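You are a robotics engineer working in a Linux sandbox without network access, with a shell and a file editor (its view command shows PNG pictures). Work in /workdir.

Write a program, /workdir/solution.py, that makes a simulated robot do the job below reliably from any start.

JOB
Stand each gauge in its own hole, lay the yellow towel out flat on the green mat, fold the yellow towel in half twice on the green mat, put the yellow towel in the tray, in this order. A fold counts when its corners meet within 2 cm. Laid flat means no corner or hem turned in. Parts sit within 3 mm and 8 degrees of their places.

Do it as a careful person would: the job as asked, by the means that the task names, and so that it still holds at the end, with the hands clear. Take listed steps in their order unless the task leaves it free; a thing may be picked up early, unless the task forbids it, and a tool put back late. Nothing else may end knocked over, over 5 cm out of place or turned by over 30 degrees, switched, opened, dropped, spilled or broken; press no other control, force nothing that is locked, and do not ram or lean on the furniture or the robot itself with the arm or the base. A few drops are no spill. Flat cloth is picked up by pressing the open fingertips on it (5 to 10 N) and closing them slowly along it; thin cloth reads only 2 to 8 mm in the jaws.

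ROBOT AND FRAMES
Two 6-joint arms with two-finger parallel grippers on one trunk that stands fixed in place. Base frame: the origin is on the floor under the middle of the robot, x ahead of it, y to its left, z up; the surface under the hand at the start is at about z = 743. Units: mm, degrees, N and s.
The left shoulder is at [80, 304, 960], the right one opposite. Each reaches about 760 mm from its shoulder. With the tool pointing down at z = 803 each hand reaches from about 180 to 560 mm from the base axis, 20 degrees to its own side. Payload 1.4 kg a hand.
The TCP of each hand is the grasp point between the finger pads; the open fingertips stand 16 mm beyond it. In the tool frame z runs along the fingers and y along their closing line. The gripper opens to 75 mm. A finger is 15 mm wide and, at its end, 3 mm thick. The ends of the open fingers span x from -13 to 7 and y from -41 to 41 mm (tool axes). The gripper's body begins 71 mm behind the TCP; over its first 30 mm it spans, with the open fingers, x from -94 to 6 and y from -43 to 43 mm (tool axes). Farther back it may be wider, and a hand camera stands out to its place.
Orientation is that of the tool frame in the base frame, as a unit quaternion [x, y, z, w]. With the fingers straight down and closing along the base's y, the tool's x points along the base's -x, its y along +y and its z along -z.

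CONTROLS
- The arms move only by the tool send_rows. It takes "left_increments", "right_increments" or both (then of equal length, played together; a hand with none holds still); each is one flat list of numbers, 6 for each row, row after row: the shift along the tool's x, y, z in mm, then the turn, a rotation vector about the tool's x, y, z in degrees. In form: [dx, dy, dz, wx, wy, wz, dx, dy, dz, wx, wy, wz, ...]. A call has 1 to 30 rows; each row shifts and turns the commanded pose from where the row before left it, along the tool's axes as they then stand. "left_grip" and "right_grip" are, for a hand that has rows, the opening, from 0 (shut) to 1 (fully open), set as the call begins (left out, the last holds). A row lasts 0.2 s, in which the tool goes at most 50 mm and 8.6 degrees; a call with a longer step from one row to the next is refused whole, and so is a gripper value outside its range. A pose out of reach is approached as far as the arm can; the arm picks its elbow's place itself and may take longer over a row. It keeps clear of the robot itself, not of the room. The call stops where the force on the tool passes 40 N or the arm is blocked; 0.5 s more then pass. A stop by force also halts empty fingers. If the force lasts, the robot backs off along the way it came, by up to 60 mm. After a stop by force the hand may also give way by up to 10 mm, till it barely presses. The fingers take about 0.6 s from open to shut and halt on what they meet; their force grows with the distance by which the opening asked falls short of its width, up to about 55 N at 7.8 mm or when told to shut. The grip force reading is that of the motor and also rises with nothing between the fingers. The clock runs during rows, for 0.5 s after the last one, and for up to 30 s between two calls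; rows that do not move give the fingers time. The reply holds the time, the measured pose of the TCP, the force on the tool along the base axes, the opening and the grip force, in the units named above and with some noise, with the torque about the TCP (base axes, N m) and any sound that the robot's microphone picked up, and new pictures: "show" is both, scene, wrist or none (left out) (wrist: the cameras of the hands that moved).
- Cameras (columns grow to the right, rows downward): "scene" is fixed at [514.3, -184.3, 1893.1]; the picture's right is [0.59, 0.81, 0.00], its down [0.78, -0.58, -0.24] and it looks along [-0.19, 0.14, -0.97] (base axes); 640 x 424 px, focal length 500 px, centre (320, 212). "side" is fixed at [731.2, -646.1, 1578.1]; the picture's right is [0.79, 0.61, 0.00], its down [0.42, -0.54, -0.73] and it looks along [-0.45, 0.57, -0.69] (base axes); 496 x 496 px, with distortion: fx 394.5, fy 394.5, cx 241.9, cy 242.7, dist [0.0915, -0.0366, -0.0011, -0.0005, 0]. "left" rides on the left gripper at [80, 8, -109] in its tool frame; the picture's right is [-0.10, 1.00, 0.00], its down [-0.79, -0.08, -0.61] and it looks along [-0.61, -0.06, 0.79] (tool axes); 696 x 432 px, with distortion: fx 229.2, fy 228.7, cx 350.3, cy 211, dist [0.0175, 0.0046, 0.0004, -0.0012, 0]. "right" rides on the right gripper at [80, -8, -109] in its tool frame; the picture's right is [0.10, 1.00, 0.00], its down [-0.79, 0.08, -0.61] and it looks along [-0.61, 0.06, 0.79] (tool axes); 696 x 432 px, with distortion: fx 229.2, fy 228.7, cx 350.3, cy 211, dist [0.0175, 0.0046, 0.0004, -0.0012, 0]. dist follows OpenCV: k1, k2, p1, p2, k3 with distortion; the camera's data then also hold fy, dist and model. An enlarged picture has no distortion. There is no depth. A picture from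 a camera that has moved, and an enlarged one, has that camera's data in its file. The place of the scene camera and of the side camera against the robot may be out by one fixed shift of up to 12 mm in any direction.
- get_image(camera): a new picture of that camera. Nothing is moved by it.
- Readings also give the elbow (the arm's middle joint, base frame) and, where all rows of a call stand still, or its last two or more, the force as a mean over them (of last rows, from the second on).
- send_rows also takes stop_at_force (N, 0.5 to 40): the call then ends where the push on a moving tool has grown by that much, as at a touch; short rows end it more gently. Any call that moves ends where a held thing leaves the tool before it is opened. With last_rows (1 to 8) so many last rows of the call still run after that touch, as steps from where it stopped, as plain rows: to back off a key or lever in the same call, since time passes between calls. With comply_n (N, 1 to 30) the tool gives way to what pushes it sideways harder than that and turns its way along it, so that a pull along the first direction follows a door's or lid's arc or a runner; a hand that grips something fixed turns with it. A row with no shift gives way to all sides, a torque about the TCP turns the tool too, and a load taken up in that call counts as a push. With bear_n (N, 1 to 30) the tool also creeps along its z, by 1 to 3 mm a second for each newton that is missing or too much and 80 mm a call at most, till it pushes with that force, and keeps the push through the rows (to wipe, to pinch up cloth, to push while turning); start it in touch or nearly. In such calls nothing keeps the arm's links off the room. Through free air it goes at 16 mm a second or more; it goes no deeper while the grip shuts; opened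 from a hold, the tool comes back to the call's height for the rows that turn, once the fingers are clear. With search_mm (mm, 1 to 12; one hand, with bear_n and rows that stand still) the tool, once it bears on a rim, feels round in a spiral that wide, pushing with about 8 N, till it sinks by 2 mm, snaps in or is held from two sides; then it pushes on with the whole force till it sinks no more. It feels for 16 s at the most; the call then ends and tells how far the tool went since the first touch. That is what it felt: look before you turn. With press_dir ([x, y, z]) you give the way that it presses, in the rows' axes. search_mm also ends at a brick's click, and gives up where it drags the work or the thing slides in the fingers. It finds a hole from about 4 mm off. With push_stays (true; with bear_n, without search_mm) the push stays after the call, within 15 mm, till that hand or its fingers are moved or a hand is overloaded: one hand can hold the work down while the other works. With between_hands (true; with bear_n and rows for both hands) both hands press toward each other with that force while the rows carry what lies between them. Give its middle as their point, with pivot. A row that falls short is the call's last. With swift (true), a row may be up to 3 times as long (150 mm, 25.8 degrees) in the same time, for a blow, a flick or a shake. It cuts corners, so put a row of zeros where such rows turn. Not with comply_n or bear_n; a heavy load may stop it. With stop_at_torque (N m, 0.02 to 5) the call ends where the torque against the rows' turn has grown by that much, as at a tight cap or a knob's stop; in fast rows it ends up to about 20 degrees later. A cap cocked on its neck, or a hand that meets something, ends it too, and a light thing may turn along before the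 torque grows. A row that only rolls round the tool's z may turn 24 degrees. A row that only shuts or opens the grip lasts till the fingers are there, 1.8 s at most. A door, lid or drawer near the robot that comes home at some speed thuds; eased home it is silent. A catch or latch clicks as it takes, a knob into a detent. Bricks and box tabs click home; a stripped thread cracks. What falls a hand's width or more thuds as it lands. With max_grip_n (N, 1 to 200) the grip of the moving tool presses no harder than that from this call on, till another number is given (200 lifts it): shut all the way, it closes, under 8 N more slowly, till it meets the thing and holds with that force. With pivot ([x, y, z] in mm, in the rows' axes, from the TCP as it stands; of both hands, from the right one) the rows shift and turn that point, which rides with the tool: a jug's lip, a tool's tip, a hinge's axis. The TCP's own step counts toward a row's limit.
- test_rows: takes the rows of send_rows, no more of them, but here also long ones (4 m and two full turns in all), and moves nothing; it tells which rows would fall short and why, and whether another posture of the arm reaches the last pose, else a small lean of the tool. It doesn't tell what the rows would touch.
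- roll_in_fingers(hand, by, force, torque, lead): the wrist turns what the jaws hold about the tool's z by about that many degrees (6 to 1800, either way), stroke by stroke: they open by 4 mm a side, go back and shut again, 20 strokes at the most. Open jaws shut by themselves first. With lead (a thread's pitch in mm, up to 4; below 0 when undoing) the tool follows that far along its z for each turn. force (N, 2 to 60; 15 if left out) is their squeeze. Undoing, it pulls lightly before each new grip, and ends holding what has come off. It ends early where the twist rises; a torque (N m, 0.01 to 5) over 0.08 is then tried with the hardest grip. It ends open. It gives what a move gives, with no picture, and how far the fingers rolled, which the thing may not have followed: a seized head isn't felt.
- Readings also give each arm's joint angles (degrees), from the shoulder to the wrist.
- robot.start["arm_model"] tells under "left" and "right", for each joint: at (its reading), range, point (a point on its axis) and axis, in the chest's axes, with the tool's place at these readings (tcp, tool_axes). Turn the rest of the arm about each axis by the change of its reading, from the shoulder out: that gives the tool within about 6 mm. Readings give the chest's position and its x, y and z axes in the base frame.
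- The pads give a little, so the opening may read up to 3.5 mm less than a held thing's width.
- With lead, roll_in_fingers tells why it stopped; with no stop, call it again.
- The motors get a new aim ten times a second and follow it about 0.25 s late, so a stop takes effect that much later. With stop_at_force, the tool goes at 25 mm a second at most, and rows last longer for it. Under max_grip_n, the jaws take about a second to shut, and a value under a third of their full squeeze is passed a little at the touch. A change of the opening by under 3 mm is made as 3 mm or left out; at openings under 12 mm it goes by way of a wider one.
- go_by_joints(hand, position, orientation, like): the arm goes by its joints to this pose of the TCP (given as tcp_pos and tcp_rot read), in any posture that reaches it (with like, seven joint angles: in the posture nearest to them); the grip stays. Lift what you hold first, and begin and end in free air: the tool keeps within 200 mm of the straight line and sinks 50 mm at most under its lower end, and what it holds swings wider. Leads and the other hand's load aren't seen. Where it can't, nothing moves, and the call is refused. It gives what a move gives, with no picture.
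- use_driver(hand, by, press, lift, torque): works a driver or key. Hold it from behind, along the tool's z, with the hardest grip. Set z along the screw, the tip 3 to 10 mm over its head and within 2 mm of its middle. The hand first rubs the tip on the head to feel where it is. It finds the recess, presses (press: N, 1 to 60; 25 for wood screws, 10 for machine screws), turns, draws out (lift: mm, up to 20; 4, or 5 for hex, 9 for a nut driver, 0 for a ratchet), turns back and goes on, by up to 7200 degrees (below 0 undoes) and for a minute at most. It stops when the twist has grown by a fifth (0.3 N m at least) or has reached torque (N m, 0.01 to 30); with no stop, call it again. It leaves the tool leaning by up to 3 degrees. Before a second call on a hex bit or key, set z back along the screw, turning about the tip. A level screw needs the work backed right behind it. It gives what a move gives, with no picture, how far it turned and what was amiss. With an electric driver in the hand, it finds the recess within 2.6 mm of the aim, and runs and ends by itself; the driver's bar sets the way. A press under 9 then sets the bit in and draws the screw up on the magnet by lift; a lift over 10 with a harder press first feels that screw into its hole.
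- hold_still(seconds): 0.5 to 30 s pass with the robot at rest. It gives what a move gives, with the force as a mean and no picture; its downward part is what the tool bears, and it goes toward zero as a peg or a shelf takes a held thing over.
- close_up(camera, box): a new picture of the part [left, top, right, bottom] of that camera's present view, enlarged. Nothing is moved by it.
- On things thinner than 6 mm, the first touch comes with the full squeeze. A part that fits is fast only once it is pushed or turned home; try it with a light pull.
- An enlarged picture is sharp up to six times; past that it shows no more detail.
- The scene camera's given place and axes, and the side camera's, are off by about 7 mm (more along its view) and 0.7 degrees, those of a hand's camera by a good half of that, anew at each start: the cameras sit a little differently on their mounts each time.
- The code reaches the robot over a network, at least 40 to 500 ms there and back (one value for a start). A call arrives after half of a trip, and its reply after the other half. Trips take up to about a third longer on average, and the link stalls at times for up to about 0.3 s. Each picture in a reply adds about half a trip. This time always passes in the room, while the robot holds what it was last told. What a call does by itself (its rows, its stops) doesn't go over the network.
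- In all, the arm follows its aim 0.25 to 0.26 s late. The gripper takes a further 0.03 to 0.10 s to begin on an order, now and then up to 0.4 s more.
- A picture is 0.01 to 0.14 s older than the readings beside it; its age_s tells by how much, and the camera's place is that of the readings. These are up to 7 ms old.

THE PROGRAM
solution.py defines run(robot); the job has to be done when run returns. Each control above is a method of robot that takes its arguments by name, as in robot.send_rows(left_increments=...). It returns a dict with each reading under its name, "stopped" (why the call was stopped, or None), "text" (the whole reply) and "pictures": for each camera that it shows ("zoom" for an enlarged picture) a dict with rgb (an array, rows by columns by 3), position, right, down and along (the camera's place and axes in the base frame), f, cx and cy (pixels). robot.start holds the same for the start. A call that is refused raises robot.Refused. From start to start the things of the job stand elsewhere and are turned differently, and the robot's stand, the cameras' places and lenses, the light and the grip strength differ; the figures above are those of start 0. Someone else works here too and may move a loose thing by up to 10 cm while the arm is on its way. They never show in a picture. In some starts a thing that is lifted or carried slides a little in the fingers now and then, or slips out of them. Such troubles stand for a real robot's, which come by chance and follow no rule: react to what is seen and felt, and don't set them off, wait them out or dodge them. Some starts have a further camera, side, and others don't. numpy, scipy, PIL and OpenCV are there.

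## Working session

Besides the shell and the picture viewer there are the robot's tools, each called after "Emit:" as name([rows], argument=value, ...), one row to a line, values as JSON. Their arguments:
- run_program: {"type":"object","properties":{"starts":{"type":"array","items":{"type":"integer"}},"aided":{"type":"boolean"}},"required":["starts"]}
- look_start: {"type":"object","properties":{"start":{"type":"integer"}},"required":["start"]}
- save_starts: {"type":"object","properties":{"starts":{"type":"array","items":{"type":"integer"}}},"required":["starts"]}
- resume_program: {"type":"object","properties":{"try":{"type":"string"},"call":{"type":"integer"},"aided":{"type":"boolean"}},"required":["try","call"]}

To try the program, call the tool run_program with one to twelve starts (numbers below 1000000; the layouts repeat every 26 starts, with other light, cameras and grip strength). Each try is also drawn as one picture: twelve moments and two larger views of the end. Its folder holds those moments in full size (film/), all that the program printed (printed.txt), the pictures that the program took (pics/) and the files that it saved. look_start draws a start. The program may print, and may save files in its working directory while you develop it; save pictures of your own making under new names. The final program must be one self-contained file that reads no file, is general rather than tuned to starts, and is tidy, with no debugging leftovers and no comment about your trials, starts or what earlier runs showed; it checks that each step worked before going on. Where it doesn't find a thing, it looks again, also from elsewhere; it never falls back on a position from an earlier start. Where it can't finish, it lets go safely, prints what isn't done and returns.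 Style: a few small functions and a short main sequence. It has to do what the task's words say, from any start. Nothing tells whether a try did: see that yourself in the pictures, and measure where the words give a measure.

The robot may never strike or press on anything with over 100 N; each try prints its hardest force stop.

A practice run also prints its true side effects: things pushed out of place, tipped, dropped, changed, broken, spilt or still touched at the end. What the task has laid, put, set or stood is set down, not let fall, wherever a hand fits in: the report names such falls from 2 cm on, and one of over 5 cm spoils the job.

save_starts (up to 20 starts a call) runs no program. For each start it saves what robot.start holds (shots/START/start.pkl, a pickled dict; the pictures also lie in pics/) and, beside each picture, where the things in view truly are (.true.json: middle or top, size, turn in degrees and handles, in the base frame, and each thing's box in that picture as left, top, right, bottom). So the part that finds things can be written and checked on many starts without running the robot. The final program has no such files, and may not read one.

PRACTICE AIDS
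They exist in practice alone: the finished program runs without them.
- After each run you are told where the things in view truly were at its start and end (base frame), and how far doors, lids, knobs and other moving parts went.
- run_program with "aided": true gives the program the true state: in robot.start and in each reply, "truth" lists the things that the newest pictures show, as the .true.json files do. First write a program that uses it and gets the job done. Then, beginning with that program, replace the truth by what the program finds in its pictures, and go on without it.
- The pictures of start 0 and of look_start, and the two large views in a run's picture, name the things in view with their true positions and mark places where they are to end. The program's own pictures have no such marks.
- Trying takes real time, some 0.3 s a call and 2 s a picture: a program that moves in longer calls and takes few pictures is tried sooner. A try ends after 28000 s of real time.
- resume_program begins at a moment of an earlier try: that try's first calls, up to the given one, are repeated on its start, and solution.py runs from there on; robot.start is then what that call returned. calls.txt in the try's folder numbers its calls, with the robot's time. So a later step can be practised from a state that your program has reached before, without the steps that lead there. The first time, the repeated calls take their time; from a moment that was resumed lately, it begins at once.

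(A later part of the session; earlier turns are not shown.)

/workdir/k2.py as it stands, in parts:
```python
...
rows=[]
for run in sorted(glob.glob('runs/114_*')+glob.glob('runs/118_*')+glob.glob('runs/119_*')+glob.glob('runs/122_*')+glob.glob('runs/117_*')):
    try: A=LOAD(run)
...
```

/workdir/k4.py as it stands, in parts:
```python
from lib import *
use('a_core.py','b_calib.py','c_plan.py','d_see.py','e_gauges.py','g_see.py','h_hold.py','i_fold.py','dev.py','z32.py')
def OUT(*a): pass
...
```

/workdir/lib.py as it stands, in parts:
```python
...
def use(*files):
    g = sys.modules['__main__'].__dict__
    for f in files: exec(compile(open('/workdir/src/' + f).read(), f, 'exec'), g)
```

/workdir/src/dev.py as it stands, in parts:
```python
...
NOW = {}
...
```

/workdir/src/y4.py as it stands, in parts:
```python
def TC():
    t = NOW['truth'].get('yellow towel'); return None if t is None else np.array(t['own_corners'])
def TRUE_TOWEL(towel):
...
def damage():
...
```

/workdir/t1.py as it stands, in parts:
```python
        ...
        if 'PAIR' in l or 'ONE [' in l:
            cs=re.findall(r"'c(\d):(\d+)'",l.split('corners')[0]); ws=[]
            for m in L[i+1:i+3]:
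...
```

Emit:
run_program(starts=[1,2,3,4,5,6,7,8,9,10,11,12], aided=true)

```text
start 1: the program ran to its end; ended at 742 s after 358 calls; force stops 0; side effects: none; picture: runs/124_start1/film.png
truly, at the start (base frame, mm): oak block middle [567.0, 305.0, 755.0], turned -156.0 degrees; sixteen millimetre gauge middle [442.0, 327.0, 771.0], turned 140.0 degrees; twenty millimetre gauge middle [265.0, 307.0, 771.0], turned -77.0 degrees; twenty-four millimetre gauge middle [373.0, 345.0, 771.0], turned -66.0 degrees; twenty-eight millimetre gauge middle [537.0, 422.0, 771.0], turned 25.0 degrees; thirty-two millimetre gauge middle [388.0, 421.0, 771.0], turned -86.0 degrees; thirty-six millimetre gauge middle [250.0, 229.0, 771.0], turned 156.0 degrees; forty millimetre gauge middle [322.0, 278.0, 771.0], turned -43.0 degrees; yellow towel middle [374.0, -144.0, 764.0], its own corners [[379.0, -191.0, 744.0], [462.0, -206.0, 772.0], [487.0, -156.0, 744.0], [315.0, -13.0, 744.0]], 28% lying open; green mat top [505.0, -50.0, 743.0], turned -90.0 degrees; tray top [420.0, -435.0, 744.0], turned -90.0 degrees
truly, at the end (base frame, mm): oak block middle [567.0, 305.0, 755.0], turned -156.0 degrees; sixteen millimetre gauge middle [442.0, 327.0, 771.0], turned 140.0 degrees; twenty millimetre gauge middle [265.0, 307.0, 771.0], turned -77.0 degrees; twenty-four millimetre gauge middle [373.0, 345.0, 771.0], turned -66.0 degrees; twenty-eight millimetre gauge middle [537.0, 422.0, 771.0], turned 25.0 degrees; thirty-two millimetre gauge middle [388.0, 421.0, 771.0], turned -86.0 degrees; thirty-six millimetre gauge middle [250.0, 229.0, 771.0], turned 156.0 degrees; forty millimetre gauge middle [322.0, 278.0, 771.0], turned -43.0 degrees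; yellow towel middle [460.0, -33.0, 745.0], its own corners [[592.0, -228.0, 748.0], [380.0, -209.0, 755.0], [363.0, 159.0, 747.0], [580.0, 157.0, 764.0]], 87% lying open; green mat top [505.0, -50.0, 743.0], turned -90.0 degrees; tray top [420.0, -435.0, 744.0], turned -90.0 degrees; tray middle [420.0, -435.0, 755.0], turned -90.0 degrees
[17 23s] calib [505.9 -50.4  -0.2] 0.62 5 5
[142 286s] STOPPED stopped in row 5 (right hand): the held thing left the tool; the commanded pose is now the measured one
[159 321s] STOPPED stopped in row 5 (right hand): the held thing left the tool; the commanded pose is now the measured one
real 1575 cpu 17

start 2: the program ran to its end; ended at 793 s after 412 calls; force stops 0; side effects: none; picture: runs/124_start2/film.png
truly, at the start (base frame, mm): oak block middle [581.0, 369.0, 755.0], turned -156.0 degrees; sixteen millimetre gauge middle [350.0, 355.0, 771.0], turned 38.0 degrees; twenty millimetre gauge middle [329.0, 451.0, 771.0], turned -106.0 degrees; twenty-four millimetre gauge middle [220.0, 215.0, 771.0], turned -139.0 degrees; twenty-eight millimetre gauge middle [395.0, 324.0, 771.0], turned 86.0 degrees; thirty-two millimetre gauge middle [464.0, 227.0, 771.0], turned -171.0 degrees; thirty-six millimetre gauge middle [335.0, 245.0, 771.0], turned -96.0 degrees; forty millimetre gauge middle [241.0, 318.0, 771.0], turned -150.0 degrees; yellow towel middle [306.0, -195.0, 762.0], its own corners [[308.0, -246.0, 744.0], [375.0, -261.0, 777.0], [420.0, -151.0, 744.0], [208.0, -70.0, 744.0]], 33% lying open; green mat top [455.0, -100.0, 743.0], turned -90.0 degrees; tray top [370.0, -485.0, 744.0], turned -90.0 degrees
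truly, at the end (base frame, mm): oak block middle [581.0, 369.0, 755.0], turned -156.0 degrees; sixteen millimetre gauge middle [350.0, 355.0, 771.0], turned 38.0 degrees; twenty millimetre gauge middle [329.0, 451.0, 771.0], turned -106.0 degrees; twenty-four millimetre gauge middle [220.0, 215.0, 771.0], turned -139.0 degrees; twenty-eight millimetre gauge middle [395.0, 324.0, 771.0], turned 86.0 degrees; thirty-two millimetre gauge middle [464.0, 227.0, 771.0], turned -171.0 degrees; thirty-six millimetre gauge middle [335.0, 245.0, 771.0], turned -96.0 degrees; forty millimetre gauge middle [241.0, 318.0, 771.0], turned -150.0 degrees; yellow towel middle [445.0, -73.0, 745.0], its own corners [[319.0, -266.0, 744.0], [557.0, -265.0, 747.0], [565.0, 129.0, 747.0], [311.0, 111.0, 744.0]], 94% lying open; green mat top [455.0, -100.0, 743.0], turned -90.0 degrees; tray top [370.0, -485.0, 744.0], turned -90.0 degrees; tray middle [370.0, -485.0, 755.0], turned -90.0 degrees
[17 20s] calib [ 455.7 -100.2    0.2] 2.47 5 5
[154 306s] STOPPED stopped in row 2 (right hand): the held thing left the tool; the commanded pose is now the measured one
[333 642s] STOPPED stopped in row 1 (left hand): the held thing left the tool; the commanded pose is now the measured one
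real 1688 cpu 16

start 3: the program ran to its end; ended at 756 s after 314 calls; force stops 0; side effects: none; picture: runs/124_start3/film.png
truly, at the start (base frame, mm): oak block middle [616.0, 358.0, 755.0], turned 92.0 degrees; sixteen millimetre gauge middle [417.0, 350.0, 771.0], turned -143.0 degrees; twenty millimetre gauge middle [561.0, 243.0, 771.0], turned -93.0 degrees; twenty-four millimetre gauge middle [347.0, 432.0, 771.0], turned 70.0 degrees; twenty-eight millimetre gauge middle [328.0, 344.0, 771.0], turned -174.0 degrees; thirty-two millimetre gauge middle [521.0, 384.0, 771.0], turned 3.0 degrees; thirty-six millimetre gauge middle [467.0, 312.0, 771.0], turned 82.0 degrees; forty millimetre gauge middle [436.0, 418.0, 771.0], turned -166.0 degrees; yellow towel middle [382.0, -214.0, 761.0], its own corners [[383.0, -276.0, 744.0], [398.0, -371.0, 772.0], [406.0, -157.0, 744.0], [267.0, -136.0, 741.0]], 29% lying open; green mat top [555.0, -50.0, 743.0], turned -90.0 degrees; tray top [470.0, -435.0, 744.0], turned -90.0 degrees; tray middle [470.0, -435.0, 755.0], turned -90.0 degrees
truly, at the end (base frame, mm): oak block middle [616.0, 358.0, 755.0], turned 92.0 degrees; sixteen millimetre gauge middle [417.0, 350.0, 771.0], turned -143.0 degrees; twenty millimetre gauge middle [561.0, 243.0, 771.0], turned -93.0 degrees; twenty-four millimetre gauge middle [347.0, 432.0, 771.0], turned 70.0 degrees; twenty-eight millimetre gauge middle [328.0, 344.0, 771.0], turned -174.0 degrees; thirty-two millimetre gauge middle [521.0, 384.0, 771.0], turned 3.0 degrees; thirty-six millimetre gauge middle [467.0, 312.0, 771.0], turned 82.0 degrees; forty millimetre gauge middle [436.0, 418.0, 771.0], turned -166.0 degrees; yellow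 towel middle [438.0, 7.0, 746.0], its own corners [[307.0, 182.0, 764.0], [529.0, 160.0, 744.0], [571.0, -191.0, 749.0], [321.0, -160.0, 763.0]], 91% lying open; green mat top [555.0, -50.0, 743.0], turned -90.0 degrees; tray top [470.0, -435.0, 744.0], turned -90.0 degrees; tray middle [470.0, -435.0, 755.0], turned -90.0 degrees
[17 26s] calib [556.4 -49.9   0.2] 0.62 5 5
real 1777 cpu 16

start 4: the program ran to its end; ended at 729 s after 371 calls; force stops 0; side effects: none; picture: runs/124_start4/film.png
truly, at the start (base frame, mm): oak block middle [679.0, 353.0, 755.0], turned 178.0 degrees; sixteen millimetre gauge middle [439.0, 467.0, 771.0], turned 74.0 degrees; twenty millimetre gauge middle [564.0, 293.0, 771.0], turned 139.0 degrees; twenty-four millimetre gauge middle [562.0, 474.0, 771.0], turned -24.0 degrees; twenty-eight millimetre gauge middle [441.0, 277.0, 771.0], turned -48.0 degrees; thirty-two millimetre gauge middle [380.0, 414.0, 771.0], turned -161.0 degrees; thirty-six millimetre gauge middle [448.0, 389.0, 771.0], turned 69.0 degrees; forty millimetre gauge middle [522.0, 356.0, 771.0], turned -177.0 degrees; yellow towel middle [391.0, -194.0, 760.0], its own corners [[364.0, -223.0, 744.0], [447.0, -329.0, 769.0], [454.0, -222.0, 744.0], [340.0, -50.0, 744.0]], 31% lying open; green mat top [555.0, -50.0, 743.0], turned -90.0 degrees; tray top [470.0, -435.0, 744.0], turned -90.0 degrees; tray middle [470.0, -435.0, 755.0], turned -90.0 degrees
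truly, at the end (base frame, mm): oak block middle [679.0, 353.0, 755.0], turned 178.0 degrees; sixteen millimetre gauge middle [439.0, 467.0, 771.0], turned 74.0 degrees; twenty millimetre gauge middle [564.0, 293.0, 771.0], turned 139.0 degrees; twenty-four millimetre gauge middle [562.0, 474.0, 771.0], turned -24.0 degrees; twenty-eight millimetre gauge middle [441.0, 277.0, 771.0], turned -48.0 degrees; thirty-two millimetre gauge middle [380.0, 414.0, 771.0], turned -161.0 degrees; thirty-six millimetre gauge middle [448.0, 389.0, 771.0], turned 69.0 degrees; forty millimetre gauge middle [522.0, 356.0, 771.0], turned -177.0 degrees; yellow towel middle [448.0, -22.0, 745.0], its own corners [[312.0, -205.0, 753.0], [574.0, -222.0, 747.0], [586.0, 168.0, 746.0], [319.0, 167.0, 746.0]], 97% lying open; green mat top [555.0, -50.0, 743.0], turned -90.0 degrees; tray top [470.0, -435.0, 744.0], turned -90.0 degrees; tray middle [470.0, -435.0, 755.0], turned -90.0 degrees
[17 21s] calib [555.5 -51.2  -0.2] 0.69 5 5
[74 145s] STOPPED stopped in row 4 (left hand): the held thing left the tool; the commanded pose is now the measured one
[194 386s] held back dict_values([np.float64(8.560176507656593), np.float64(23.495266159307093)])
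[194 386s] refused it found no way there; nothing moved
[194 386s] refused it found no way there; nothing moved
real 1628 cpu 15

start 5: the program ran to its end; ended at 770 s after 370 calls; force stops 0; side effects: none; picture: runs/124_start5/film.png
truly, at the start (base frame, mm): oak block middle [611.0, 345.0, 755.0], turned 42.0 degrees; sixteen millimetre gauge middle [448.0, 433.0, 771.0], turned -42.0 degrees; twenty millimetre gauge middle [328.0, 221.0, 771.0], turned 70.0 degrees; twenty-four millimetre gauge middle [300.0, 270.0, 771.0], turned -142.0 degrees; twenty-eight millimetre gauge middle [396.0, 407.0, 771.0], turned -97.0 degrees; thirty-two millimetre gauge middle [401.0, 265.0, 771.0], turned -100.0 degrees; thirty-six millimetre gauge middle [371.0, 339.0, 771.0], turned 86.0 degrees; forty millimetre gauge middle [374.0, 499.0, 771.0], turned -69.0 degrees; yellow towel middle [331.0, -192.0, 763.0], its own corners [[317.0, -240.0, 744.0], [427.0, -219.0, 773.0], [438.0, -172.0, 744.0], [235.0, -97.0, 743.0]], 27% lying open; green mat top [505.0, -50.0, 743.0], turned -90.0 degrees; tray top [420.0, -435.0, 744.0], turned -90.0 degrees; tray middle [420.0, -435.0, 755.0], turned -90.0 degrees
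truly, at the end (base frame, mm): oak block middle [611.0, 345.0, 755.0], turned 42.0 degrees; sixteen millimetre gauge middle [448.0, 433.0, 771.0], turned -42.0 degrees; twenty millimetre gauge middle [328.0, 231.0, 771.0], turned 73.0 degrees; twenty-four millimetre gauge middle [300.0, 270.0, 771.0], turned -142.0 degrees; twenty-eight millimetre gauge middle [396.0, 407.0, 771.0], turned -97.0 degrees; thirty-two millimetre gauge middle [461.0, 256.0, 771.0], turned -99.0 degrees; thirty-six millimetre gauge middle [371.0, 339.0, 771.0], turned 86.0 degrees; forty millimetre gauge middle [374.0, 499.0, 771.0], turned -69.0 degrees; yellow towel middle [461.0, -34.0, 745.0], its own corners [[586.0, -241.0, 746.0], [328.0, -204.0, 756.0], [335.0, 169.0, 744.0], [599.0, 143.0, 754.0]], 98% lying open; green mat top [505.0, -50.0, 743.0], turned -90.0 degrees; tray top [420.0, -435.0, 744.0], turned -90.0 degrees; tray middle [420.0, -435.0, 755.0], turned -90.0 degrees
[17 24s] calib [506.5 -50.    0.1] 0.65 5 5
[322 670s] held back dict_values([np.float64(8.309699111469214), np.float64(15.183414605481957)])
real 1616 cpu 15

start 6: the program ran to its end; ended at 765 s after 333 calls; force stops 0; side effects: none; picture: runs/124_start6/film.png
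truly, at the start (base frame, mm): oak block middle [615.0, 263.0, 755.0], turned -90.0 degrees; sixteen millimetre gauge middle [431.0, 281.0, 771.0], turned 95.0 degrees; twenty millimetre gauge middle [317.0, 196.0, 771.0], turned -107.0 degrees; twenty-four millimetre gauge middle [493.0, 272.0, 771.0], turned -29.0 degrees; twenty-eight millimetre gauge middle [437.0, 342.0, 771.0], turned 105.0 degrees; thirty-two millimetre gauge middle [457.0, 448.0, 771.0], turned -61.0 degrees; thirty-six millimetre gauge middle [323.0, 372.0, 771.0], turned 26.0 degrees; forty millimetre gauge middle [342.0, 262.0, 771.0], turned -32.0 degrees; yellow towel middle [394.0, -228.0, 760.0], its own corners [[396.0, -276.0, 744.0], [481.0, -288.0, 772.0], [519.0, -178.0, 744.0], [282.0, -127.0, 744.0]], 32% lying open; green mat top [505.0, -100.0, 743.0], turned -90.0 degrees; tray top [420.0, -485.0, 744.0], turned -90.0 degrees
truly, at the end (base frame, mm): oak block middle [615.0, 263.0, 755.0], turned -90.0 degrees; sixteen millimetre gauge middle [431.0, 281.0, 771.0], turned 95.0 degrees; twenty millimetre gauge middle [317.0, 196.0, 771.0], turned -107.0 degrees; twenty-four millimetre gauge middle [493.0, 272.0, 771.0], turned -29.0 degrees; twenty-eight millimetre gauge middle [437.0, 342.0, 771.0], turned 105.0 degrees; thirty-two millimetre gauge middle [457.0, 448.0, 771.0], turned -61.0 degrees; thirty-six millimetre gauge middle [323.0, 372.0, 771.0], turned 26.0 degrees; forty millimetre gauge middle [342.0, 262.0, 771.0], turned -32.0 degrees; yellow towel middle [458.0, -89.0, 744.0], its own corners [[571.0, -294.0, 753.0], [306.0, -262.0, 748.0], [340.0, 116.0, 744.0], [606.0, 87.0, 754.0]], 100% lying open; green mat top [505.0, -100.0, 743.0], turned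 -90.0 degrees; tray top [420.0, -485.0, 744.0], turned -90.0 degrees; tray middle [420.0, -485.0, 755.0], turned -90.0 degrees
[17 26s] calib [ 505.2 -101.6   -0.1] 0.79 5 5
[58 126s] STOPPED stopped in row 5 (right hand): the held thing left the tool; the commanded pose is now the measured one
[247 570s] held back dict_values([np.float64(1.4559075602010907), np.float64(19.344698264209285)])
real 1547 cpu 14

start 7: the program ran to its end; ended at 761 s after 368 calls; force stops 0; side effects: none; picture: runs/124_start7/film.png
truly, at the start (base frame, mm): oak block middle [613.0, 405.0, 755.0], turned 13.0 degrees; sixteen millimetre gauge middle [356.0, 399.0, 771.0], turned 4.0 degrees; twenty millimetre gauge middle [457.0, 529.0, 771.0], turned -146.0 degrees; twenty-four millimetre gauge middle [474.0, 462.0, 771.0], turned 29.0 degrees; twenty-eight millimetre gauge middle [400.0, 371.0, 771.0], turned 151.0 degrees; thirty-two millimetre gauge middle [360.0, 500.0, 771.0], turned -91.0 degrees; thirty-six millimetre gauge middle [525.0, 589.0, 771.0], turned 156.0 degrees; forty millimetre gauge middle [330.0, 564.0, 771.0], turned -46.0 degrees; yellow towel middle [376.0, -97.0, 762.0], its own corners [[378.0, -144.0, 744.0], [473.0, -140.0, 744.0], [461.0, -54.0, 744.0], [324.0, 23.0, 744.0]], 31% lying open; green mat top [555.0, 50.0, 743.0], turned -90.0 degrees; tray top [470.0, -335.0, 744.0], turned -90.0 degrees
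truly, at the end (base frame, mm): oak block middle [613.0, 405.0, 755.0], turned 13.0 degrees; sixteen millimetre gauge middle [356.0, 399.0, 771.0], turned 4.0 degrees; twenty millimetre gauge middle [457.0, 529.0, 771.0], turned -146.0 degrees; twenty-four millimetre gauge middle [474.0, 462.0, 771.0], turned 29.0 degrees; twenty-eight millimetre gauge middle [400.0, 371.0, 771.0], turned 151.0 degrees; thirty-two millimetre gauge middle [360.0, 500.0, 771.0], turned -91.0 degrees; thirty-six millimetre gauge middle [525.0, 589.0, 771.0], turned 156.0 degrees; forty millimetre gauge middle [330.0, 564.0, 771.0], turned -46.0 degrees; yellow towel middle [447.0, 20.0, 745.0], its own corners [[316.0, 220.0, 744.0], [587.0, 206.0, 748.0], [578.0, -170.0, 756.0], [343.0, -146.0, 751.0]], 99% lying open; green mat top [555.0, 50.0, 743.0], turned -90.0 degrees; tray top [470.0, -335.0, 744.0], turned -90.0 degrees; tray middle [470.0, -335.0, 755.0], turned -90.0 degrees
[17 23s] calib [557.3  50.4   0.1] 0.71 5 5
[108 225s] held back dict_values([np.float64(1.462645174663379), np.float64(21.424982315152736)])
[292 608s] STOPPED stopped in row 1 (right hand): the held thing left the tool; the commanded pose is now the measured one
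[363 752s] held back dict_values([np.float64(0.7899108448592358), np.float64(24.990839080266873)])
real 1674 cpu 15

start 8: the program ran to its end; ended at 754 s after 392 calls; force stops 0; side effects: none; picture: runs/124_start8/film.png
truly, at the start (base frame, mm): oak block middle [532.0, 297.0, 755.0], turned -72.0 degrees; sixteen millimetre gauge middle [416.0, 358.0, 771.0], turned -154.0 degrees; twenty millimetre gauge middle [356.0, 326.0, 771.0], turned -8.0 degrees; twenty-four millimetre gauge middle [359.0, 259.0, 771.0], turned -20.0 degrees; twenty-eight millimetre gauge middle [295.0, 363.0, 771.0], turned 137.0 degrees; thirty-two millimetre gauge middle [416.0, 302.0, 771.0], turned 71.0 degrees; thirty-six millimetre gauge middle [380.0, 416.0, 771.0], turned 33.0 degrees; forty millimetre gauge middle [601.0, 451.0, 771.0], turned -25.0 degrees; yellow towel middle [364.0, -148.0, 764.0], its own corners [[345.0, -200.0, 744.0], [413.0, -244.0, 757.0], [444.0, -191.0, 744.0], [337.0, 3.0, 744.0]], 27% lying open; green mat top [505.0, -50.0, 743.0], turned -90.0 degrees; tray top [420.0, -435.0, 744.0], turned -90.0 degrees
truly, at the end (base frame, mm): oak block middle [532.0, 297.0, 755.0], turned -72.0 degrees; sixteen millimetre gauge middle [416.0, 358.0, 771.0], turned -154.0 degrees; twenty millimetre gauge middle [356.0, 326.0, 771.0], turned -8.0 degrees; twenty-four millimetre gauge middle [359.0, 259.0, 771.0], turned -20.0 degrees; twenty-eight millimetre gauge middle [295.0, 363.0, 771.0], turned 137.0 degrees; thirty-two millimetre gauge middle [416.0, 302.0, 771.0], turned 71.0 degrees; thirty-six millimetre gauge middle [380.0, 416.0, 771.0], turned 33.0 degrees; forty millimetre gauge middle [601.0, 451.0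, 771.0], turned -25.0 degrees; yellow towel middle [422.0, -21.0, 744.0], its own corners [[560.0, -213.0, 744.0], [295.0, -209.0, 754.0], [283.0, 172.0, 747.0], [550.0, 168.0, 744.0]], 100% lying open; green mat top [505.0, -50.0, 743.0], turned -90.0 degrees; tray top [420.0, -435.0, 744.0], turned -90.0 degrees; tray middle [420.0, -435.0, 755.0], turned -90.0 degrees
[17 20s] calib [505.8 -50.2  -0.2] 0.64 5 5
real 1684 cpu 15

start 9: the program ran to its end; ended at 746 s after 345 calls; force stops 0; side effects: none; picture: runs/124_start9/film.png
truly, at the start (base frame, mm): oak block middle [623.0, 356.0, 755.0], turned 174.0 degrees; sixteen millimetre gauge middle [505.0, 402.0, 771.0], turned -143.0 degrees; twenty millimetre gauge middle [260.0, 389.0, 771.0], turned 98.0 degrees; twenty-four millimetre gauge middle [387.0, 244.0, 771.0], turned -121.0 degrees; twenty-eight millimetre gauge middle [447.0, 334.0, 771.0], turned 179.0 degrees; thirty-two millimetre gauge middle [266.0, 295.0, 771.0], turned -159.0 degrees; thirty-six millimetre gauge middle [344.0, 436.0, 771.0], turned -134.0 degrees; forty millimetre gauge middle [528.0, 252.0, 771.0], turned 72.0 degrees; yellow towel middle [338.0, -208.0, 766.0], its own corners [[337.0, -263.0, 744.0], [457.0, -216.0, 744.0], [428.0, -170.0, 744.0], [237.0, -149.0, 743.0]], 25% lying open; green mat top [505.0, -50.0, 743.0], turned -90.0 degrees; tray top [420.0, -435.0, 744.0], turned -90.0 degrees
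truly, at the end (base frame, mm): oak block middle [623.0, 356.0, 755.0], turned 174.0 degrees; sixteen millimetre gauge middle [505.0, 402.0, 771.0], turned -143.0 degrees; twenty millimetre gauge middle [260.0, 389.0, 771.0], turned 98.0 degrees; twenty-four millimetre gauge middle [387.0, 244.0, 771.0], turned -121.0 degrees; twenty-eight millimetre gauge middle [447.0, 334.0, 771.0], turned 179.0 degrees; thirty-two millimetre gauge middle [266.0, 295.0, 771.0], turned -159.0 degrees; thirty-six millimetre gauge middle [344.0, 436.0, 771.0], turned -134.0 degrees; forty millimetre gauge middle [528.0, 252.0, 771.0], turned 72.0 degrees; yellow towel middle [445.0, -24.0, 744.0], its own corners [[566.0, -227.0, 747.0], [300.0, -209.0, 744.0], [316.0, 182.0, 744.0], [584.0, 160.0, 759.0]], 99% lying open; green mat top [505.0, -50.0, 743.0], turned -90.0 degrees; tray top [420.0, -435.0, 744.0], turned -90.0 degrees; tray middle [420.0, -435.0, 755.0], turned -90.0 degrees
[17 27s] calib [507.4 -49.    0.3] 0.69 5 5
[334 718s] STOPPED stopped in row 2 (left hand): the held thing left the tool; the commanded pose is now the measured one
real 1648 cpu 13

start 10: the program ran to its end; ended at 755 s after 357 calls; force stops 0; side effects: none; picture: runs/124_start10/film.png
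truly, at the start (base frame, mm): oak block middle [438.0, 243.0, 755.0], turned 0.0 degrees; sixteen millimetre gauge middle [292.0, 219.0, 771.0], turned 17.0 degrees; twenty millimetre gauge middle [451.0, 337.0, 771.0], turned 165.0 degrees; twenty-four millimetre gauge middle [319.0, 440.0, 771.0], turned 117.0 degrees; twenty-eight millimetre gauge middle [366.0, 371.0, 771.0], turned 139.0 degrees; thirty-two millimetre gauge middle [234.0, 225.0, 771.0], turned 109.0 degrees; thirty-six millimetre gauge middle [218.0, 334.0, 771.0], turned -46.0 degrees; forty millimetre gauge middle [450.0, 450.0, 771.0], turned 9.0 degrees; yellow towel middle [332.0, -209.0, 762.0], its own corners [[334.0, -256.0, 744.0], [428.0, -248.0, 744.0], [442.0, -181.0, 744.0], [247.0, -82.0, 744.0]], 31% lying open; green mat top [455.0, -100.0, 743.0], turned -90.0 degrees; tray top [370.0, -485.0, 744.0], turned -90.0 degrees
truly, at the end (base frame, mm): oak block middle [438.0, 243.0, 755.0], turned 0.0 degrees; sixteen millimetre gauge middle [292.0, 219.0, 771.0], turned 17.0 degrees; twenty millimetre gauge middle [451.0, 337.0, 771.0], turned 165.0 degrees; twenty-four millimetre gauge middle [319.0, 440.0, 771.0], turned 117.0 degrees; twenty-eight millimetre gauge middle [366.0, 371.0, 771.0], turned 139.0 degrees; thirty-two millimetre gauge middle [234.0, 225.0, 771.0], turned 109.0 degrees; thirty-six millimetre gauge middle [218.0, 334.0, 771.0], turned -46.0 degrees; forty millimetre gauge middle [450.0, 450.0, 771.0], turned 9.0 degrees; yellow towel middle [460.0, -66.0, 745.0], its own corners [[597.0, -255.0, 744.0], [385.0, -250.0, 746.0], [337.0, 97.0, 783.0], [576.0, 119.0, 749.0]], 88% lying open; green mat top [455.0, -100.0, 743.0], turned -90.0 degrees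; tray top [370.0, -485.0, 744.0], turned -90.0 degrees; tray middle [370.0, -485.0, 755.0], turned -90.0 degrees
[17 22s] calib [ 457.  -101.2   -0.3] 0.62 5 5
[98 214s] held back dict_values([np.float64(24.295265952037884), np.float64(0.848065731330145)])
[148 314s] STOPPED stopped in row 1 (right hand): the held thing left the tool; the commanded pose is now the measured one
[197 403s] STOPPED stopped in row 13 (right hand): the arm was blocked; the commanded pose is now the measured one
[325 689s] held back dict_values([np.float64(25.763592698139377), np.float64(0.8325779384482672)])
real 1678 cpu 15

start 11: the program ran to its end; ended at 750 s after 339 calls; force stops 0; side effects: none; picture: runs/124_start11/film.png
truly, at the start (base frame, mm): oak block middle [524.0, 312.0, 755.0], turned -88.0 degrees; sixteen millimetre gauge middle [284.0, 328.0, 771.0], turned -32.0 degrees; twenty millimetre gauge middle [440.0, 390.0, 771.0], turned 6.0 degrees; twenty-four millimetre gauge middle [329.0, 330.0, 771.0], turned 0.0 degrees; twenty-eight millimetre gauge middle [270.0, 435.0, 771.0], turned -152.0 degrees; thirty-two millimetre gauge middle [649.0, 260.0, 771.0], turned 96.0 degrees; thirty-six millimetre gauge middle [583.0, 442.0, 771.0], turned -82.0 degrees; forty millimetre gauge middle [353.0, 250.0, 771.0], turned 29.0 degrees; yellow towel middle [303.0, -206.0, 764.0], its own corners [[284.0, -252.0, 744.0], [342.0, -322.0, 784.0], [300.0, -280.0, 792.0], [248.0, -70.0, 744.0]], 23% lying open; green mat top [505.0, -50.0, 743.0], turned -90.0 degrees; tray top [420.0, -435.0, 744.0], turned -90.0 degrees
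truly, at the end (base frame, mm): oak block middle [524.0, 312.0, 755.0], turned -88.0 degrees; sixteen millimetre gauge middle [284.0, 328.0, 771.0], turned -32.0 degrees; twenty millimetre gauge middle [440.0, 390.0, 771.0], turned 6.0 degrees; twenty-four millimetre gauge middle [329.0, 330.0, 771.0], turned 0.0 degrees; twenty-eight millimetre gauge middle [270.0, 435.0, 771.0], turned -152.0 degrees; thirty-two millimetre gauge middle [649.0, 260.0, 771.0], turned 96.0 degrees; thirty-six millimetre gauge middle [583.0, 442.0, 771.0], turned -82.0 degrees; forty millimetre gauge middle [352.0, 251.0, 771.0], turned 29.0 degrees; yellow towel middle [424.0, -12.0, 744.0], its own corners [[288.0, 181.0, 748.0], [544.0, 165.0, 744.0], [552.0, -212.0, 744.0], [289.0, -193.0, 754.0]], 99% lying open; green mat top [505.0, -50.0, 743.0], turned -90.0 degrees; tray top [420.0, -435.0, 744.0], turned -90.0 degrees; tray middle [420.0, -435.0, 755.0], turned -90.0 degrees
[17 26s] calib [508.3 -50.8   0.3] 0.63 5 5
[145 323s] STOPPED stopped in row 2 (right hand): the held thing left the tool; the commanded pose is now the measured one
real 1705 cpu 15

start 12: the program ran to its end; ended at 740 s after 366 calls; force stops 0; side effects: none; picture: runs/124_start12/film.png
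truly, at the start (base frame, mm): oak block middle [630.0, 251.0, 755.0], turned 26.0 degrees; sixteen millimetre gauge middle [374.0, 349.0, 771.0], turned -33.0 degrees; twenty millimetre gauge middle [452.0, 225.0, 771.0], turned 160.0 degrees; twenty-four millimetre gauge middle [309.0, 231.0, 771.0], turned -170.0 degrees; twenty-eight millimetre gauge middle [315.0, 293.0, 771.0], turned 52.0 degrees; thirty-two millimetre gauge middle [614.0, 417.0, 771.0], turned 157.0 degrees; thirty-six millimetre gauge middle [436.0, 389.0, 771.0], turned 73.0 degrees; forty millimetre gauge middle [428.0, 306.0, 771.0], turned 161.0 degrees; yellow towel middle [393.0, -248.0, 763.0], its own corners [[365.0, -280.0, 744.0], [418.0, -367.0, 769.0], [447.0, -268.0, 744.0], [372.0, -128.0, 744.0]], 25% lying open; green mat top [555.0, -100.0, 743.0], turned -90.0 degrees; tray top [470.0, -485.0, 744.0], turned -90.0 degrees
truly, at the end (base frame, mm): oak block middle [630.0, 251.0, 755.0], turned 26.0 degrees; sixteen millimetre gauge middle [374.0, 349.0, 771.0], turned -33.0 degrees; twenty millimetre gauge middle [452.0, 225.0, 771.0], turned 160.0 degrees; twenty-four millimetre gauge middle [309.0, 231.0, 771.0], turned -170.0 degrees; twenty-eight millimetre gauge middle [315.0, 293.0, 771.0], turned 52.0 degrees; thirty-two millimetre gauge middle [614.0, 417.0, 771.0], turned 157.0 degrees; thirty-six millimetre gauge middle [436.0, 389.0, 771.0], turned 73.0 degrees; forty millimetre gauge middle [428.0, 306.0, 771.0], turned 161.0 degrees; yellow towel middle [439.0, -62.0, 744.0], its own corners [[565.0, -259.0, 751.0], [301.0, -248.0, 759.0], [313.0, 131.0, 744.0], [564.0, 120.0, 757.0]], 99% lying open; green mat top [555.0, -100.0, 743.0], turned -90.0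 degrees; tray top [470.0, -485.0, 744.0], turned -90.0 degrees; tray middle [470.0, -485.0, 755.0], turned -90.0 degrees
[17 20s] calib [ 556.2 -100.4    0.1] 0.75 5 5
real 1708 cpu 16
```

```bash
cd /workdir; grep -h FLIPPED runs/124_*/out.txt | sed 's/^\[[^]]*\] *//; s/, /,/g; s/  */ /g' | sort | cut -c8-120; grep -c 'FLAT' runs/124_*/out.txt | tr '\n' ' '
```

```text
 (13,'air') 0.83 ([23,58,39,71],[4,1,28,9]) [36 3 18 35] -49
 (13,'air') 0.86 ([21,46,10,78],[21,0,0,23]) [23 12 4 28] -48
 (13,'air') 0.88 ([3,43,26,10],[0,23,31,4]) [23 3 7 25] -33
 (13,'air') 0.95 ([8,21,6,7],[11,10,10,3]) [15 7 14 8] -20
 (13,'air') 0.97 ([2,35,2,27],[0,19,3,17]) [28 2 21 1] -21
 (13,'air') 0.99 ([1,25,1,11],[5,13,0,11]) [17 1 8 2] -12
 (13,'air') 1.0 ([0,28,0,16],[0,16,13,17]) [22 0 6 -6] -16
 (13,'air') 1.01 ([2,2,2,2],[7,0,0,2]) [0 2 5 3] -4
 (13,'lean') 0.81 ([50,46,44,42],[8,0,3,18]) [35 2 6 33] -54
 (13,'lean') 0.96 ([27,8,12,27],[4,11,0,8]) [ 9 13 19 20] -17
 (13,'lean') 0.96 ([8,4,9,23],[9,3,2,15]) [ 8 6 7 23] -18
 (13,'lean') 0.98 ([0,21,0,6],[3,11,0,14]) [22 5 10 4] -17
 (13,'lean') 0.98 ([3,23,3,10],[2,12,0,10]) [15 1 16 0] -11
 (13,'lean') 0.99 ([0,20,0,6],[0,10,3,16]) [14 7 12 1] -10
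 (13,'lean') 0.99 ([5,1,0,6],[12,3,0,0]) [2 2 6 9] -6
 (13,'sweep') 0.93 ([9,31,4,13],[0,4,2,1]) [ 7 16 7 15] -24
 (13,'sweep') 0.95 ([0,29,0,25],[9,0,9,0]) [ 0 24 4 24] -18
 (6,'air') 0.82 ([53,56,51,20],[4,1,38,14]) [41 3 12 33] -51
 (6,'air') 0.83 ([71,18,53,42],[31,9,8,7]) [ 0 46 37 -1] -50
 (6,'air') 0.84 ([23,62,50,55],[0,3,39,9]) [34 5 10 38] -48
 (6,'air') 0.86 ([23,45,17,67],[8,3,8,7]) [20 12 9 40] -46
 (6,'air') 0.87 ([6,5,39,43],[22,0,8,13]) [14 6 7 28] -37
 (6,'air') 0.88 ([38,42,16,17],[0,2,39,5]) [21 5 19 27] -34
 (6,'air') 0.96 ([1,18,2,20],[0,12,5,20]) [13 4 20 9] -14
 (6,'lean') 0.85 ([60,58,12,8],[1,1,17,0]) [21 15 13 29] -37
 (6,'lean') 0.96 ([18,45,10,5],[0,9,15,0]) [ 9 11 4 22] -17
 (6,'lean') 0.97 ([4,20,6,11],[2,12,0,12]) [13 5 12 13] -9
 (6,'lean') 0.98 ([1,28,0,8],[8,13,0,11]) [18 4 9 2] -19
 (6,'lean') 0.98 ([3,20,6,13],[0,11,7,10]) [ 9 3 15 9] -10
 (6,'lean') 0.99 ([4,5,3,18],[0,0,1,10]) [-1 10 2 19] -15
 (6,'lean') 1.0 ([5,1,2,17],[8,0,0,0]) [ 7 3 0 15] -11
 (6,'sweep') 0.83 ([37,35,3,61],[36,19,0,19]) [40 4 12 26] -49
 (6,'sweep') 0.88 ([30,12,30,53],[19,0,0,28]) [22 4 16 25] -36
 (6,'sweep') 0.88 ([6,51,19,46],[4,11,3,20]) [27 5 1 13] -34
 (6,'sweep') 0.9 ([13,41,16,47],[13,0,1,19]) [27 26 30 7] -43
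 (6,'sweep') 0.95 ([32,11,3,46],[3,14,1,4]) [33 3 4 14] -27
 (6,'sweep') 0.95 ([4,30,3,26],[14,1,0,15]) [ 8 21 5 23] -24
 (6,'sweep') 0.96 ([11,0,4,55],[0,9,0,11]) [34 4 3 11] -30
 (6,'sweep') 0.96 ([4,25,27,3],[0,11,9,12]) [11 4 11 17] -26
 (6,'sweep') 0.97 ([4,10,1,37],[7,0,12,0]) [ 1 27 1 7] -25
 (6,'sweep') 0.98 ([2,12,2,29],[4,0,0,0]) [ 0 20 1 10] -18
 (6,'sweep') 0.98 ([8,18,10,45],[7,14,0,14]) [17 5 23 11] -19
 (6,'sweep') 1.0 ([7,10,5,12],[15,10,0,12]) [13 13 10 3] -10
runs/124_start1/out.txt:0 runs/124_start10/out.txt:1 runs/124_start11/out.txt:0 runs/124_start12/out.txt:1 runs/124_start2/out.txt:1 runs/124_start3/out.txt:0 runs/124_start4/out.txt:0 runs/124_start5/out.txt:0 runs/124_start6/out.txt:1 runs/124_start7/out.txt:0 runs/124_start8/out.txt:2 runs/124_start9/out.txt:0 
```

```bash
cd /workdir; cat > seq.py <<'E'
import sys,glob,re
for run in sorted(glob.glob('runs/%s_*'%sys.argv[1]),key=lambda r:int(r.split('start')[1])):
    if len(sys.argv)>2 and run.split('start')[1] not in sys.argv[2].split(','): continue
    out=[]
    for l in open(run+'/out.txt'):
        m=re.match(r'\[(\d+) (\d+)s\] *(.*)',l)
        if not m: continue
        t=re.sub(r' +',' ',m.group(3)).replace(', ',',').replace('[ ','[')
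        if t.startswith('PAIR'): out.append('P')
        elif t.startswith('ONE'): out.append('O')
        elif t.startswith('TURN'): out.append('T')
        elif t.startswith('WIPE'): out.append('W'+t.split()[1])
        elif t.startswith('IRON'): out.append('I'+t.split()[1])
        elif t.startswith('TROUBLE'): out.append('!'+t[8:22].replace(' ','_'))
        elif t.startswith('FLAT') or t.startswith('DONE'): out.append('*%s@%s*'%(t[:11].split('(')[0].strip(),m.group(2)))
        elif t.startswith('sheet'):
            g=re.search(r'short \[(.*?)\].*off (\S+).*true in \[(.*?)\] z \[(.*?)\]',t)
            if g:
                s,i,z=[list(map(int,g.group(k).split())) for k in (1,3,4)]
                out.append('('+' '.join('%d:%d/%d/z%d'%(k,s[k],i[k],z[k]) for k in range(4) if s[k]>9 or i[k]>12 or z[k]>9)+')')
    print(run.split('_')[1],' '.join(out))
E
python3 seq.py 124
```

```text
start1 P P P (0:12/3/z16 1:11/18/z0) P !the_fingers_mi (0:14/4/z16 1:12/18/z0) P !the_fingers_mi (3:20/31/z0) P !stopped_in_row (1:9/14/z0 3:19/18/z0) P !stopped_in_row (1:7/13/z0 3:12/11/z0) P P (1:16/17/z0) T !the_fingers_mi (1:21/24/z0) T (0:22/30/z16 2:6/21/z17 3:-6/6/z13) W0 (0:20/23/z17 2:6/21/z17 3:-5/6/z13) T P P (1:19/22/z0) T
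start2 P P (2:17/17/z1 3:27/29/z0) P P (3:14/16/z0) T (0:9/14/z11 2:15/26/z10) W0 W2 W3 (1:11/11/z0 2:7/13/z11 3:12/13/z7) T P (1:13/15/z0 2:10/13/z0 3:11/12/z0) T (0:11/17/z11 2:11/18/z12 3:17/27/z9) W0 W2 W3 (2:6/14/z13) *FLAT@661* T (1:16/30/z4 3:15/16/z1) W1 W3 (1:12/26/z3 3:13/15/z0)
start3 P P P P (2:18/18/z19 3:16/21/z23) P P (0:22/26/z23 1:14/17/z15 2:30/43/z0) T P !the_fingers_mi P P (1:30/47/z0 2:10/12/z3 3:31/62/z10) T P P P (0:27/32/z19 2:48/71/z0 3:13/18/z20)
start4 P (2:48/73/z0 3:20/19/z0) P (0:14/38/z19 1:46/47/z0 3:15/16/z0) P !stopped_in_row P (0:23/42/z5 1:42/42/z8) P (0:11/25/z1 1:17/18/z8) T (0:13/19/z10 1:13/16/z15 2:10/10/z12) W0 W1 W2 !an_arm_was_hel (0:15/18/z2 1:12/14/z14 2:8/8/z12) T P (1:16/17/z8 2:14/13/z14 3:17/20/z11) T (0:15/21/z10 1:7/8/z11 2:14/13/z3 3:8/12/z10) W0 W2 (1:10/11/z12 2:12/10/z8 3:11/10/z0) T (0:8/16/z9 3:23/25/z15) W3 (0:6/13/z9 3:11/11/z2)
start5 P P (1:10/12/z0 3:9/22/z0) T (0:13/20/z12 2:12/15/z12 3:13/12/z0) W0 W2 W3 (2:11/12/z12) T P (1:14/15/z0 2:8/9/z13 3:22/22/z11) T P P (0:10/16/z12 2:17/17/z10) T (1:10/11/z0 3:19/19/z10) W1 W3 !an_arm_was_hel (1:14/17/z0 3:20/20/z10) T (0:15/24/z12 2:16/17/z10)
start6 P (2:13/14/z0) P !stopped_in_row (2:12/16/z2 3:10/15/z0) P (1:12/20/z0 3:14/16/z0) P (0:16/17/z7 1:41/45/z0 3:10/12/z0) P P (1:12/14/z0 3:13/13/z0) T (0:17/29/z13 2:8/15/z11) W0 (2:6/12/z11) *FLAT@468* T (0:8/8/z14 1:21/33/z1 3:23/23/z15) W1 !an_arm_was_hel (0:7/6/z11 1:24/25/z0 3:24/24/z15) T (0:18/29/z13 2:9/15/z11) W0 W2 (0:10/10/z4 2:6/12/z10)
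start7 P P P P !an_arm_was_hel (1:17/24/z0 2:15/27/z32 3:32/32/z0) T P (0:24/40/z9 1:6/8/z10 2:9/17/z19) T (1:20/38/z0 3:10/10/z0) W1 W3 (1:22/39/z0) T (0:33/52/z4 2:4/10/z14 3:14/32/z3) T (0:1/1/z12 1:27/44/z0) W1 (1:22/40/z0) W1 (1:22/41/z0) T (0:34/55/z11 3:11/13/z0) P !an_arm_was_hel (0:29/47/z7 1:7/9/z12)
start8 P P (1:13/12/z0 3:13/24/z0) P (1:13/16/z0 2:8/9/z11) T (0:13/20/z12 2:20/21/z20) W0 W2 W3 (2:18/19/z20) T !the_fingers_mi (2:24/26/z21) T (3:15/16/z0) W3 (0:7/10/z10) *FLAT@473* T (0:14/22/z10 2:12/12/z16) W0 W2 (2:16/16/z20) T () *FLAT@661* T P (0:10/14/z10 2:12/12/z0)
start9 P P P (0:11/10/z0 2:24/30/z20 3:-1/3/z15) T (1:13/15/z11 2:19/34/z0 3:20/23/z8) W0 W1 W2 W3 (1:16/19/z11 3:17/16/z0) T (0:22/21/z11 2:10/15/z14) W0 W2 (0:12/9/z0 2:9/13/z18 3:11/10/z0) W0 W2 W3 (2:8/12/z15)
start10 P P (0:14/25/z0 1:27/40/z6) P P !an_arm_was_hel (1:16/18/z0 3:18/29/z0) T (0:28/37/z19 2:21/34/z17) W0 W2 (1:12/14/z0 2:12/15/z19 3:12/10/z5) W1 W2 !stopped_in_row (1:18/20/z0 2:12/15/z19 3:12/10/z5) T (0:2/7/z12) *FLAT@503* T P (0:13/19/z15 2:29/31/z11 3:13/10/z7) T P !an_arm_was_hel (0:3/8/z11 1:17/18/z0 2:10/9/z8 3:17/15/z7) T
start11 O P P P (2:14/28/z0) T (0:9/19/z15 1:11/14/z0 3:22/40/z9) W0 W1 W3 (3:15/25/z14) W3 (3:10/11/z15) W3 (3:10/11/z12) P (0:0/4/z11 3:11/15/z17) T P P (0:10/13/z10 2:17/28/z0)
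start12 P P (3:6/13/z2) *FLAT@141* P (1:20/36/z0) T P (0:27/41/z16 2:20/27/z18) T (1:24/35/z0 3:24/26/z0) W1 W3 (1:26/44/z0 3:13/25/z0) P (1:16/17/z0 3:14/27/z0) P P (1:14/15/z0 3:15/27/z0) T (0:17/26/z14 2:23/35/z14 3:11/24/z0) W0 W2 W3 (0:8/9/z15 2:17/22/z13 3:10/10/z0)
```

```bash
cd /workdir; cat > k5.py <<'E'
from lib import *
use('a_core.py','b_calib.py','c_plan.py','d_see.py','e_gauges.py','g_see.py','dev.py','y0.py','y4.py')
import re
def dam(C):
    NOW['truth']={'yellow towel':{'own_corners':C}}
    return damage()
res={0:[],1:[]}
for run in sorted(glob.glob('runs/114_*')+glob.glob('runs/124_*')):
    hist={k:[] for k in range(4)}; cur=None; prev={k:(0,0) for k in range(4)}; ws=[]
    for l in open(run+'/out.txt'):
        if ' PAIR ' in l or ' TURN ' in l or ' ONE ' in l:
            cur=[(int(a),int(b)) for a,b in re.findall(r"'c(\d):(\d+)'",l.split('corners')[0])]; kind='T' if 'TURN' in l else 'P'; ws=[]
        elif ' WIPE ' in l or ' slide ' in l: prev={k:(99,99) for k in range(4)}; hist={k:[] for k in range(4)}
        elif cur and (' shut ' in l or ' pinch ' in l):
            ws+= eval(l[l.rindex('['):]) if ' shut ' in l else [float(l.split()[4])]
            if len(ws)==len(cur):
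                for (k,d),w in zip(cur,ws):
                    if d<45: hist[k].append((kind,d,w))
                cur=None
        elif ' TOWEL 0' in l or ' TOWEL 1' in l:
            m=re.search(r'TOWEL (\S+) (\S+) (\[\[.*?\]\])',l)
            if m and float(m.group(2))>0.93:
                e,z=dam(eval(m.group(3)))
                for k in range(4):
                    if prev[k][0]<8 and prev[k][1]<7: res[k%2].append((len(hist[k]),hist[k],e[k],z[k]))
                    prev[k]=(e[k],z[k]); hist[k]=[]
for t in (1,0):
    print('EAR' if t else 'PLAIN')
    r=res[t]
    print(' none:',sorted((x[2],x[3]) for x in r if x[0]==0 and (x[2]>7 or x[3]>7)),'of',sum(x[0]==0 for x in r))
    for kind in 'PT': print(' one',kind,' '.join('%d/%.1f>%d,z%d'%(x[1][0][1],x[1][0][2],x[2],x[3]) for x in sorted((x for x in r if x[0]==1 and x[1][0][0]==kind),key=lambda x:x[1][0][1])))
    if t: print(' more',' | '.join(' '.join('%d/%.1f'%h[1:] for h in x[1])+'>%d,z%d'%(x[2],x[3]) for x in r if x[0]>1))
E
python3 k5.py
```

```text
EAR
 none: [(0, 9), (3, 12), (6, 16), (8, 0), (11, 14), (16, 17), (17, 0), (19, 12), (20, 20), (30, 0)] of 25
 one P 6/2.7>28,z0 7/2.3>11,z9 12/2.2>12,z0 13/2.7>24,z0 14/2.6>5,z0 14/2.5>3,z0 14/2.4>2,z6 14/2.4>8,z0 14/13.5>2,z0 14/2.2>7,z0 15/2.8>4,z0 15/2.4>1,z0 15/2.3>17,z0 15/3.4>6,z8 15/2.0>12,z0 15/2.0>16,z0 15/2.2>9,z0 16/2.3>20,z0 16/2.3>16,z0 16/2.2>7,z0 16/2.4>18,z0 16/2.6>19,z8 16/2.3>17,z0 17/1.9>16,z6 17/2.4>15,z0 17/2.6>24,z0 17/2.4>40,z0 17/2.0>29,z0 17/2.0>22,z16 17/2.7>19,z6 17/21.4>5,z0 17/2.2>35,z6 17/2.2>18,z0 18/2.5>21,z20 19/2.5>4,z0 20/2.4>30,z0 22/5.9>57,z0
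 one T 8/2.2>10,z10 9/1.9>20,z10 14/2.2>20,z12
 more 16/2.2 18/2.0>6,z0 | 16/2.4 16/3.2 9/2.4>8,z11 | 16/2.4 5/3.2 26/2.4>37,z12 | 17/2.7 8/2.1>14,z19 | 16/2.3 15/2.3>23,z-3 | 16/2.2 7/2.5>0,z0 | 15/2.4 11/2.1>10,z1 | 7/2.8 8/2.1 9/2.1 10/1.8 10/2.8>26,z0 | 41/4.8 15/2.8>15,z0 | 12/2.8 15/2.6>9,z0 | 15/3.2 14/2.8>17,z7 | 14/2.3 10/2.7>17,z10 | 17/2.0 12/1.9>12,z2 | 16/2.2 13/2.5>8,z0 | 16/2.0 12/2.4>11,z0 | 17/1.8 17/2.5>8,z-3 | 16/2.5 15/2.5>5,z19 | 15/2.5 8/2.5 7/2.0>15,z19 | 6/2.9 16/2.7 9/2.7>34,z9 | 16/2.5 15/2.5>24,z0 | 14/2.5 14/12.9 17/2.5>11,z0
PLAIN
 none: [(8, 7), (8, 11), (18, 0), (25, 0)] of 41
 one P 7/2.7>16,z0 8/1.6>0,z14 10/3.0>10,z0 12/1.9>4,z1 12/2.7>15,z0 12/2.0>1,z5 12/5.0>3,z12 13/1.9>1,z3 13/1.9>4,z3 13/2.4>3,z2 13/2.1>2,z6 13/1.8>12,z0 13/2.9>0,z0 13/2.0>2,z4 13/2.0>1,z8 13/2.7>2,z10 14/2.2>1,z5 14/1.9>16,z3 14/2.3>0,z10 14/0.0>4,z0 14/2.4>2,z0 14/1.9>4,z10 14/1.9>1,z1 14/2.0>1,z10 14/1.9>4,z6 14/2.4>2,z0 14/2.2>0,z0 14/2.0>3,z13 14/20.0>6,z5 15/2.0>1,z0 15/1.9>0,z1 15/2.3>1,z0 15/2.0>1,z1 15/1.8>3,z4 15/2.4>7,z0 15/2.0>1,z0 15/27.4>2,z0 15/1.9>4,z0 15/2.0>1,z0 15/2.0>5,z5 15/1.9>3,z9 16/1.9>2,z1 16/2.0>6,z0 16/1.9>3,z9 16/2.0>3,z5 16/2.3>0,z11 16/2.0>5,z3 16/30.9>3,z0 16/21.6>1,z0 16/1.9>10,z8 16/1.9>2,z11 16/2.2>0,z1 16/2.4>9,z0 17/2.1>11,z27 17/2.2>4,z11 17/2.3>1,z0 17/1.9>7,z14 18/2.7>20,z0 18/4.0>2,z8 20/2.0>10,z0 22/2.7>75,z0 40/8.4>0,z0
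 one T 7/2.0>1,z0 7/2.0>0,z0 9/2.0>3,z6 9/2.4>3,z0 9/0.0>0,z1 9/1.9>0,z3 9/2.2>2,z7 9/1.9>0,z3 9/2.0>27,z4 10/2.6>2,z3 11/2.1>0,z13 13/2.0>4,z14 13/2.0>32,z3 14/1.9>10,z15 14/2.2>6,z7 15/0.0>0,z0 15/1.9>0,z9 15/3.3>2,z0 15/2.0>4,z0 15/2.4>1,z12 15/1.9>5,z8 16/2.0>6,z0 17/1.9>5,z0 17/2.0>0,z0
```

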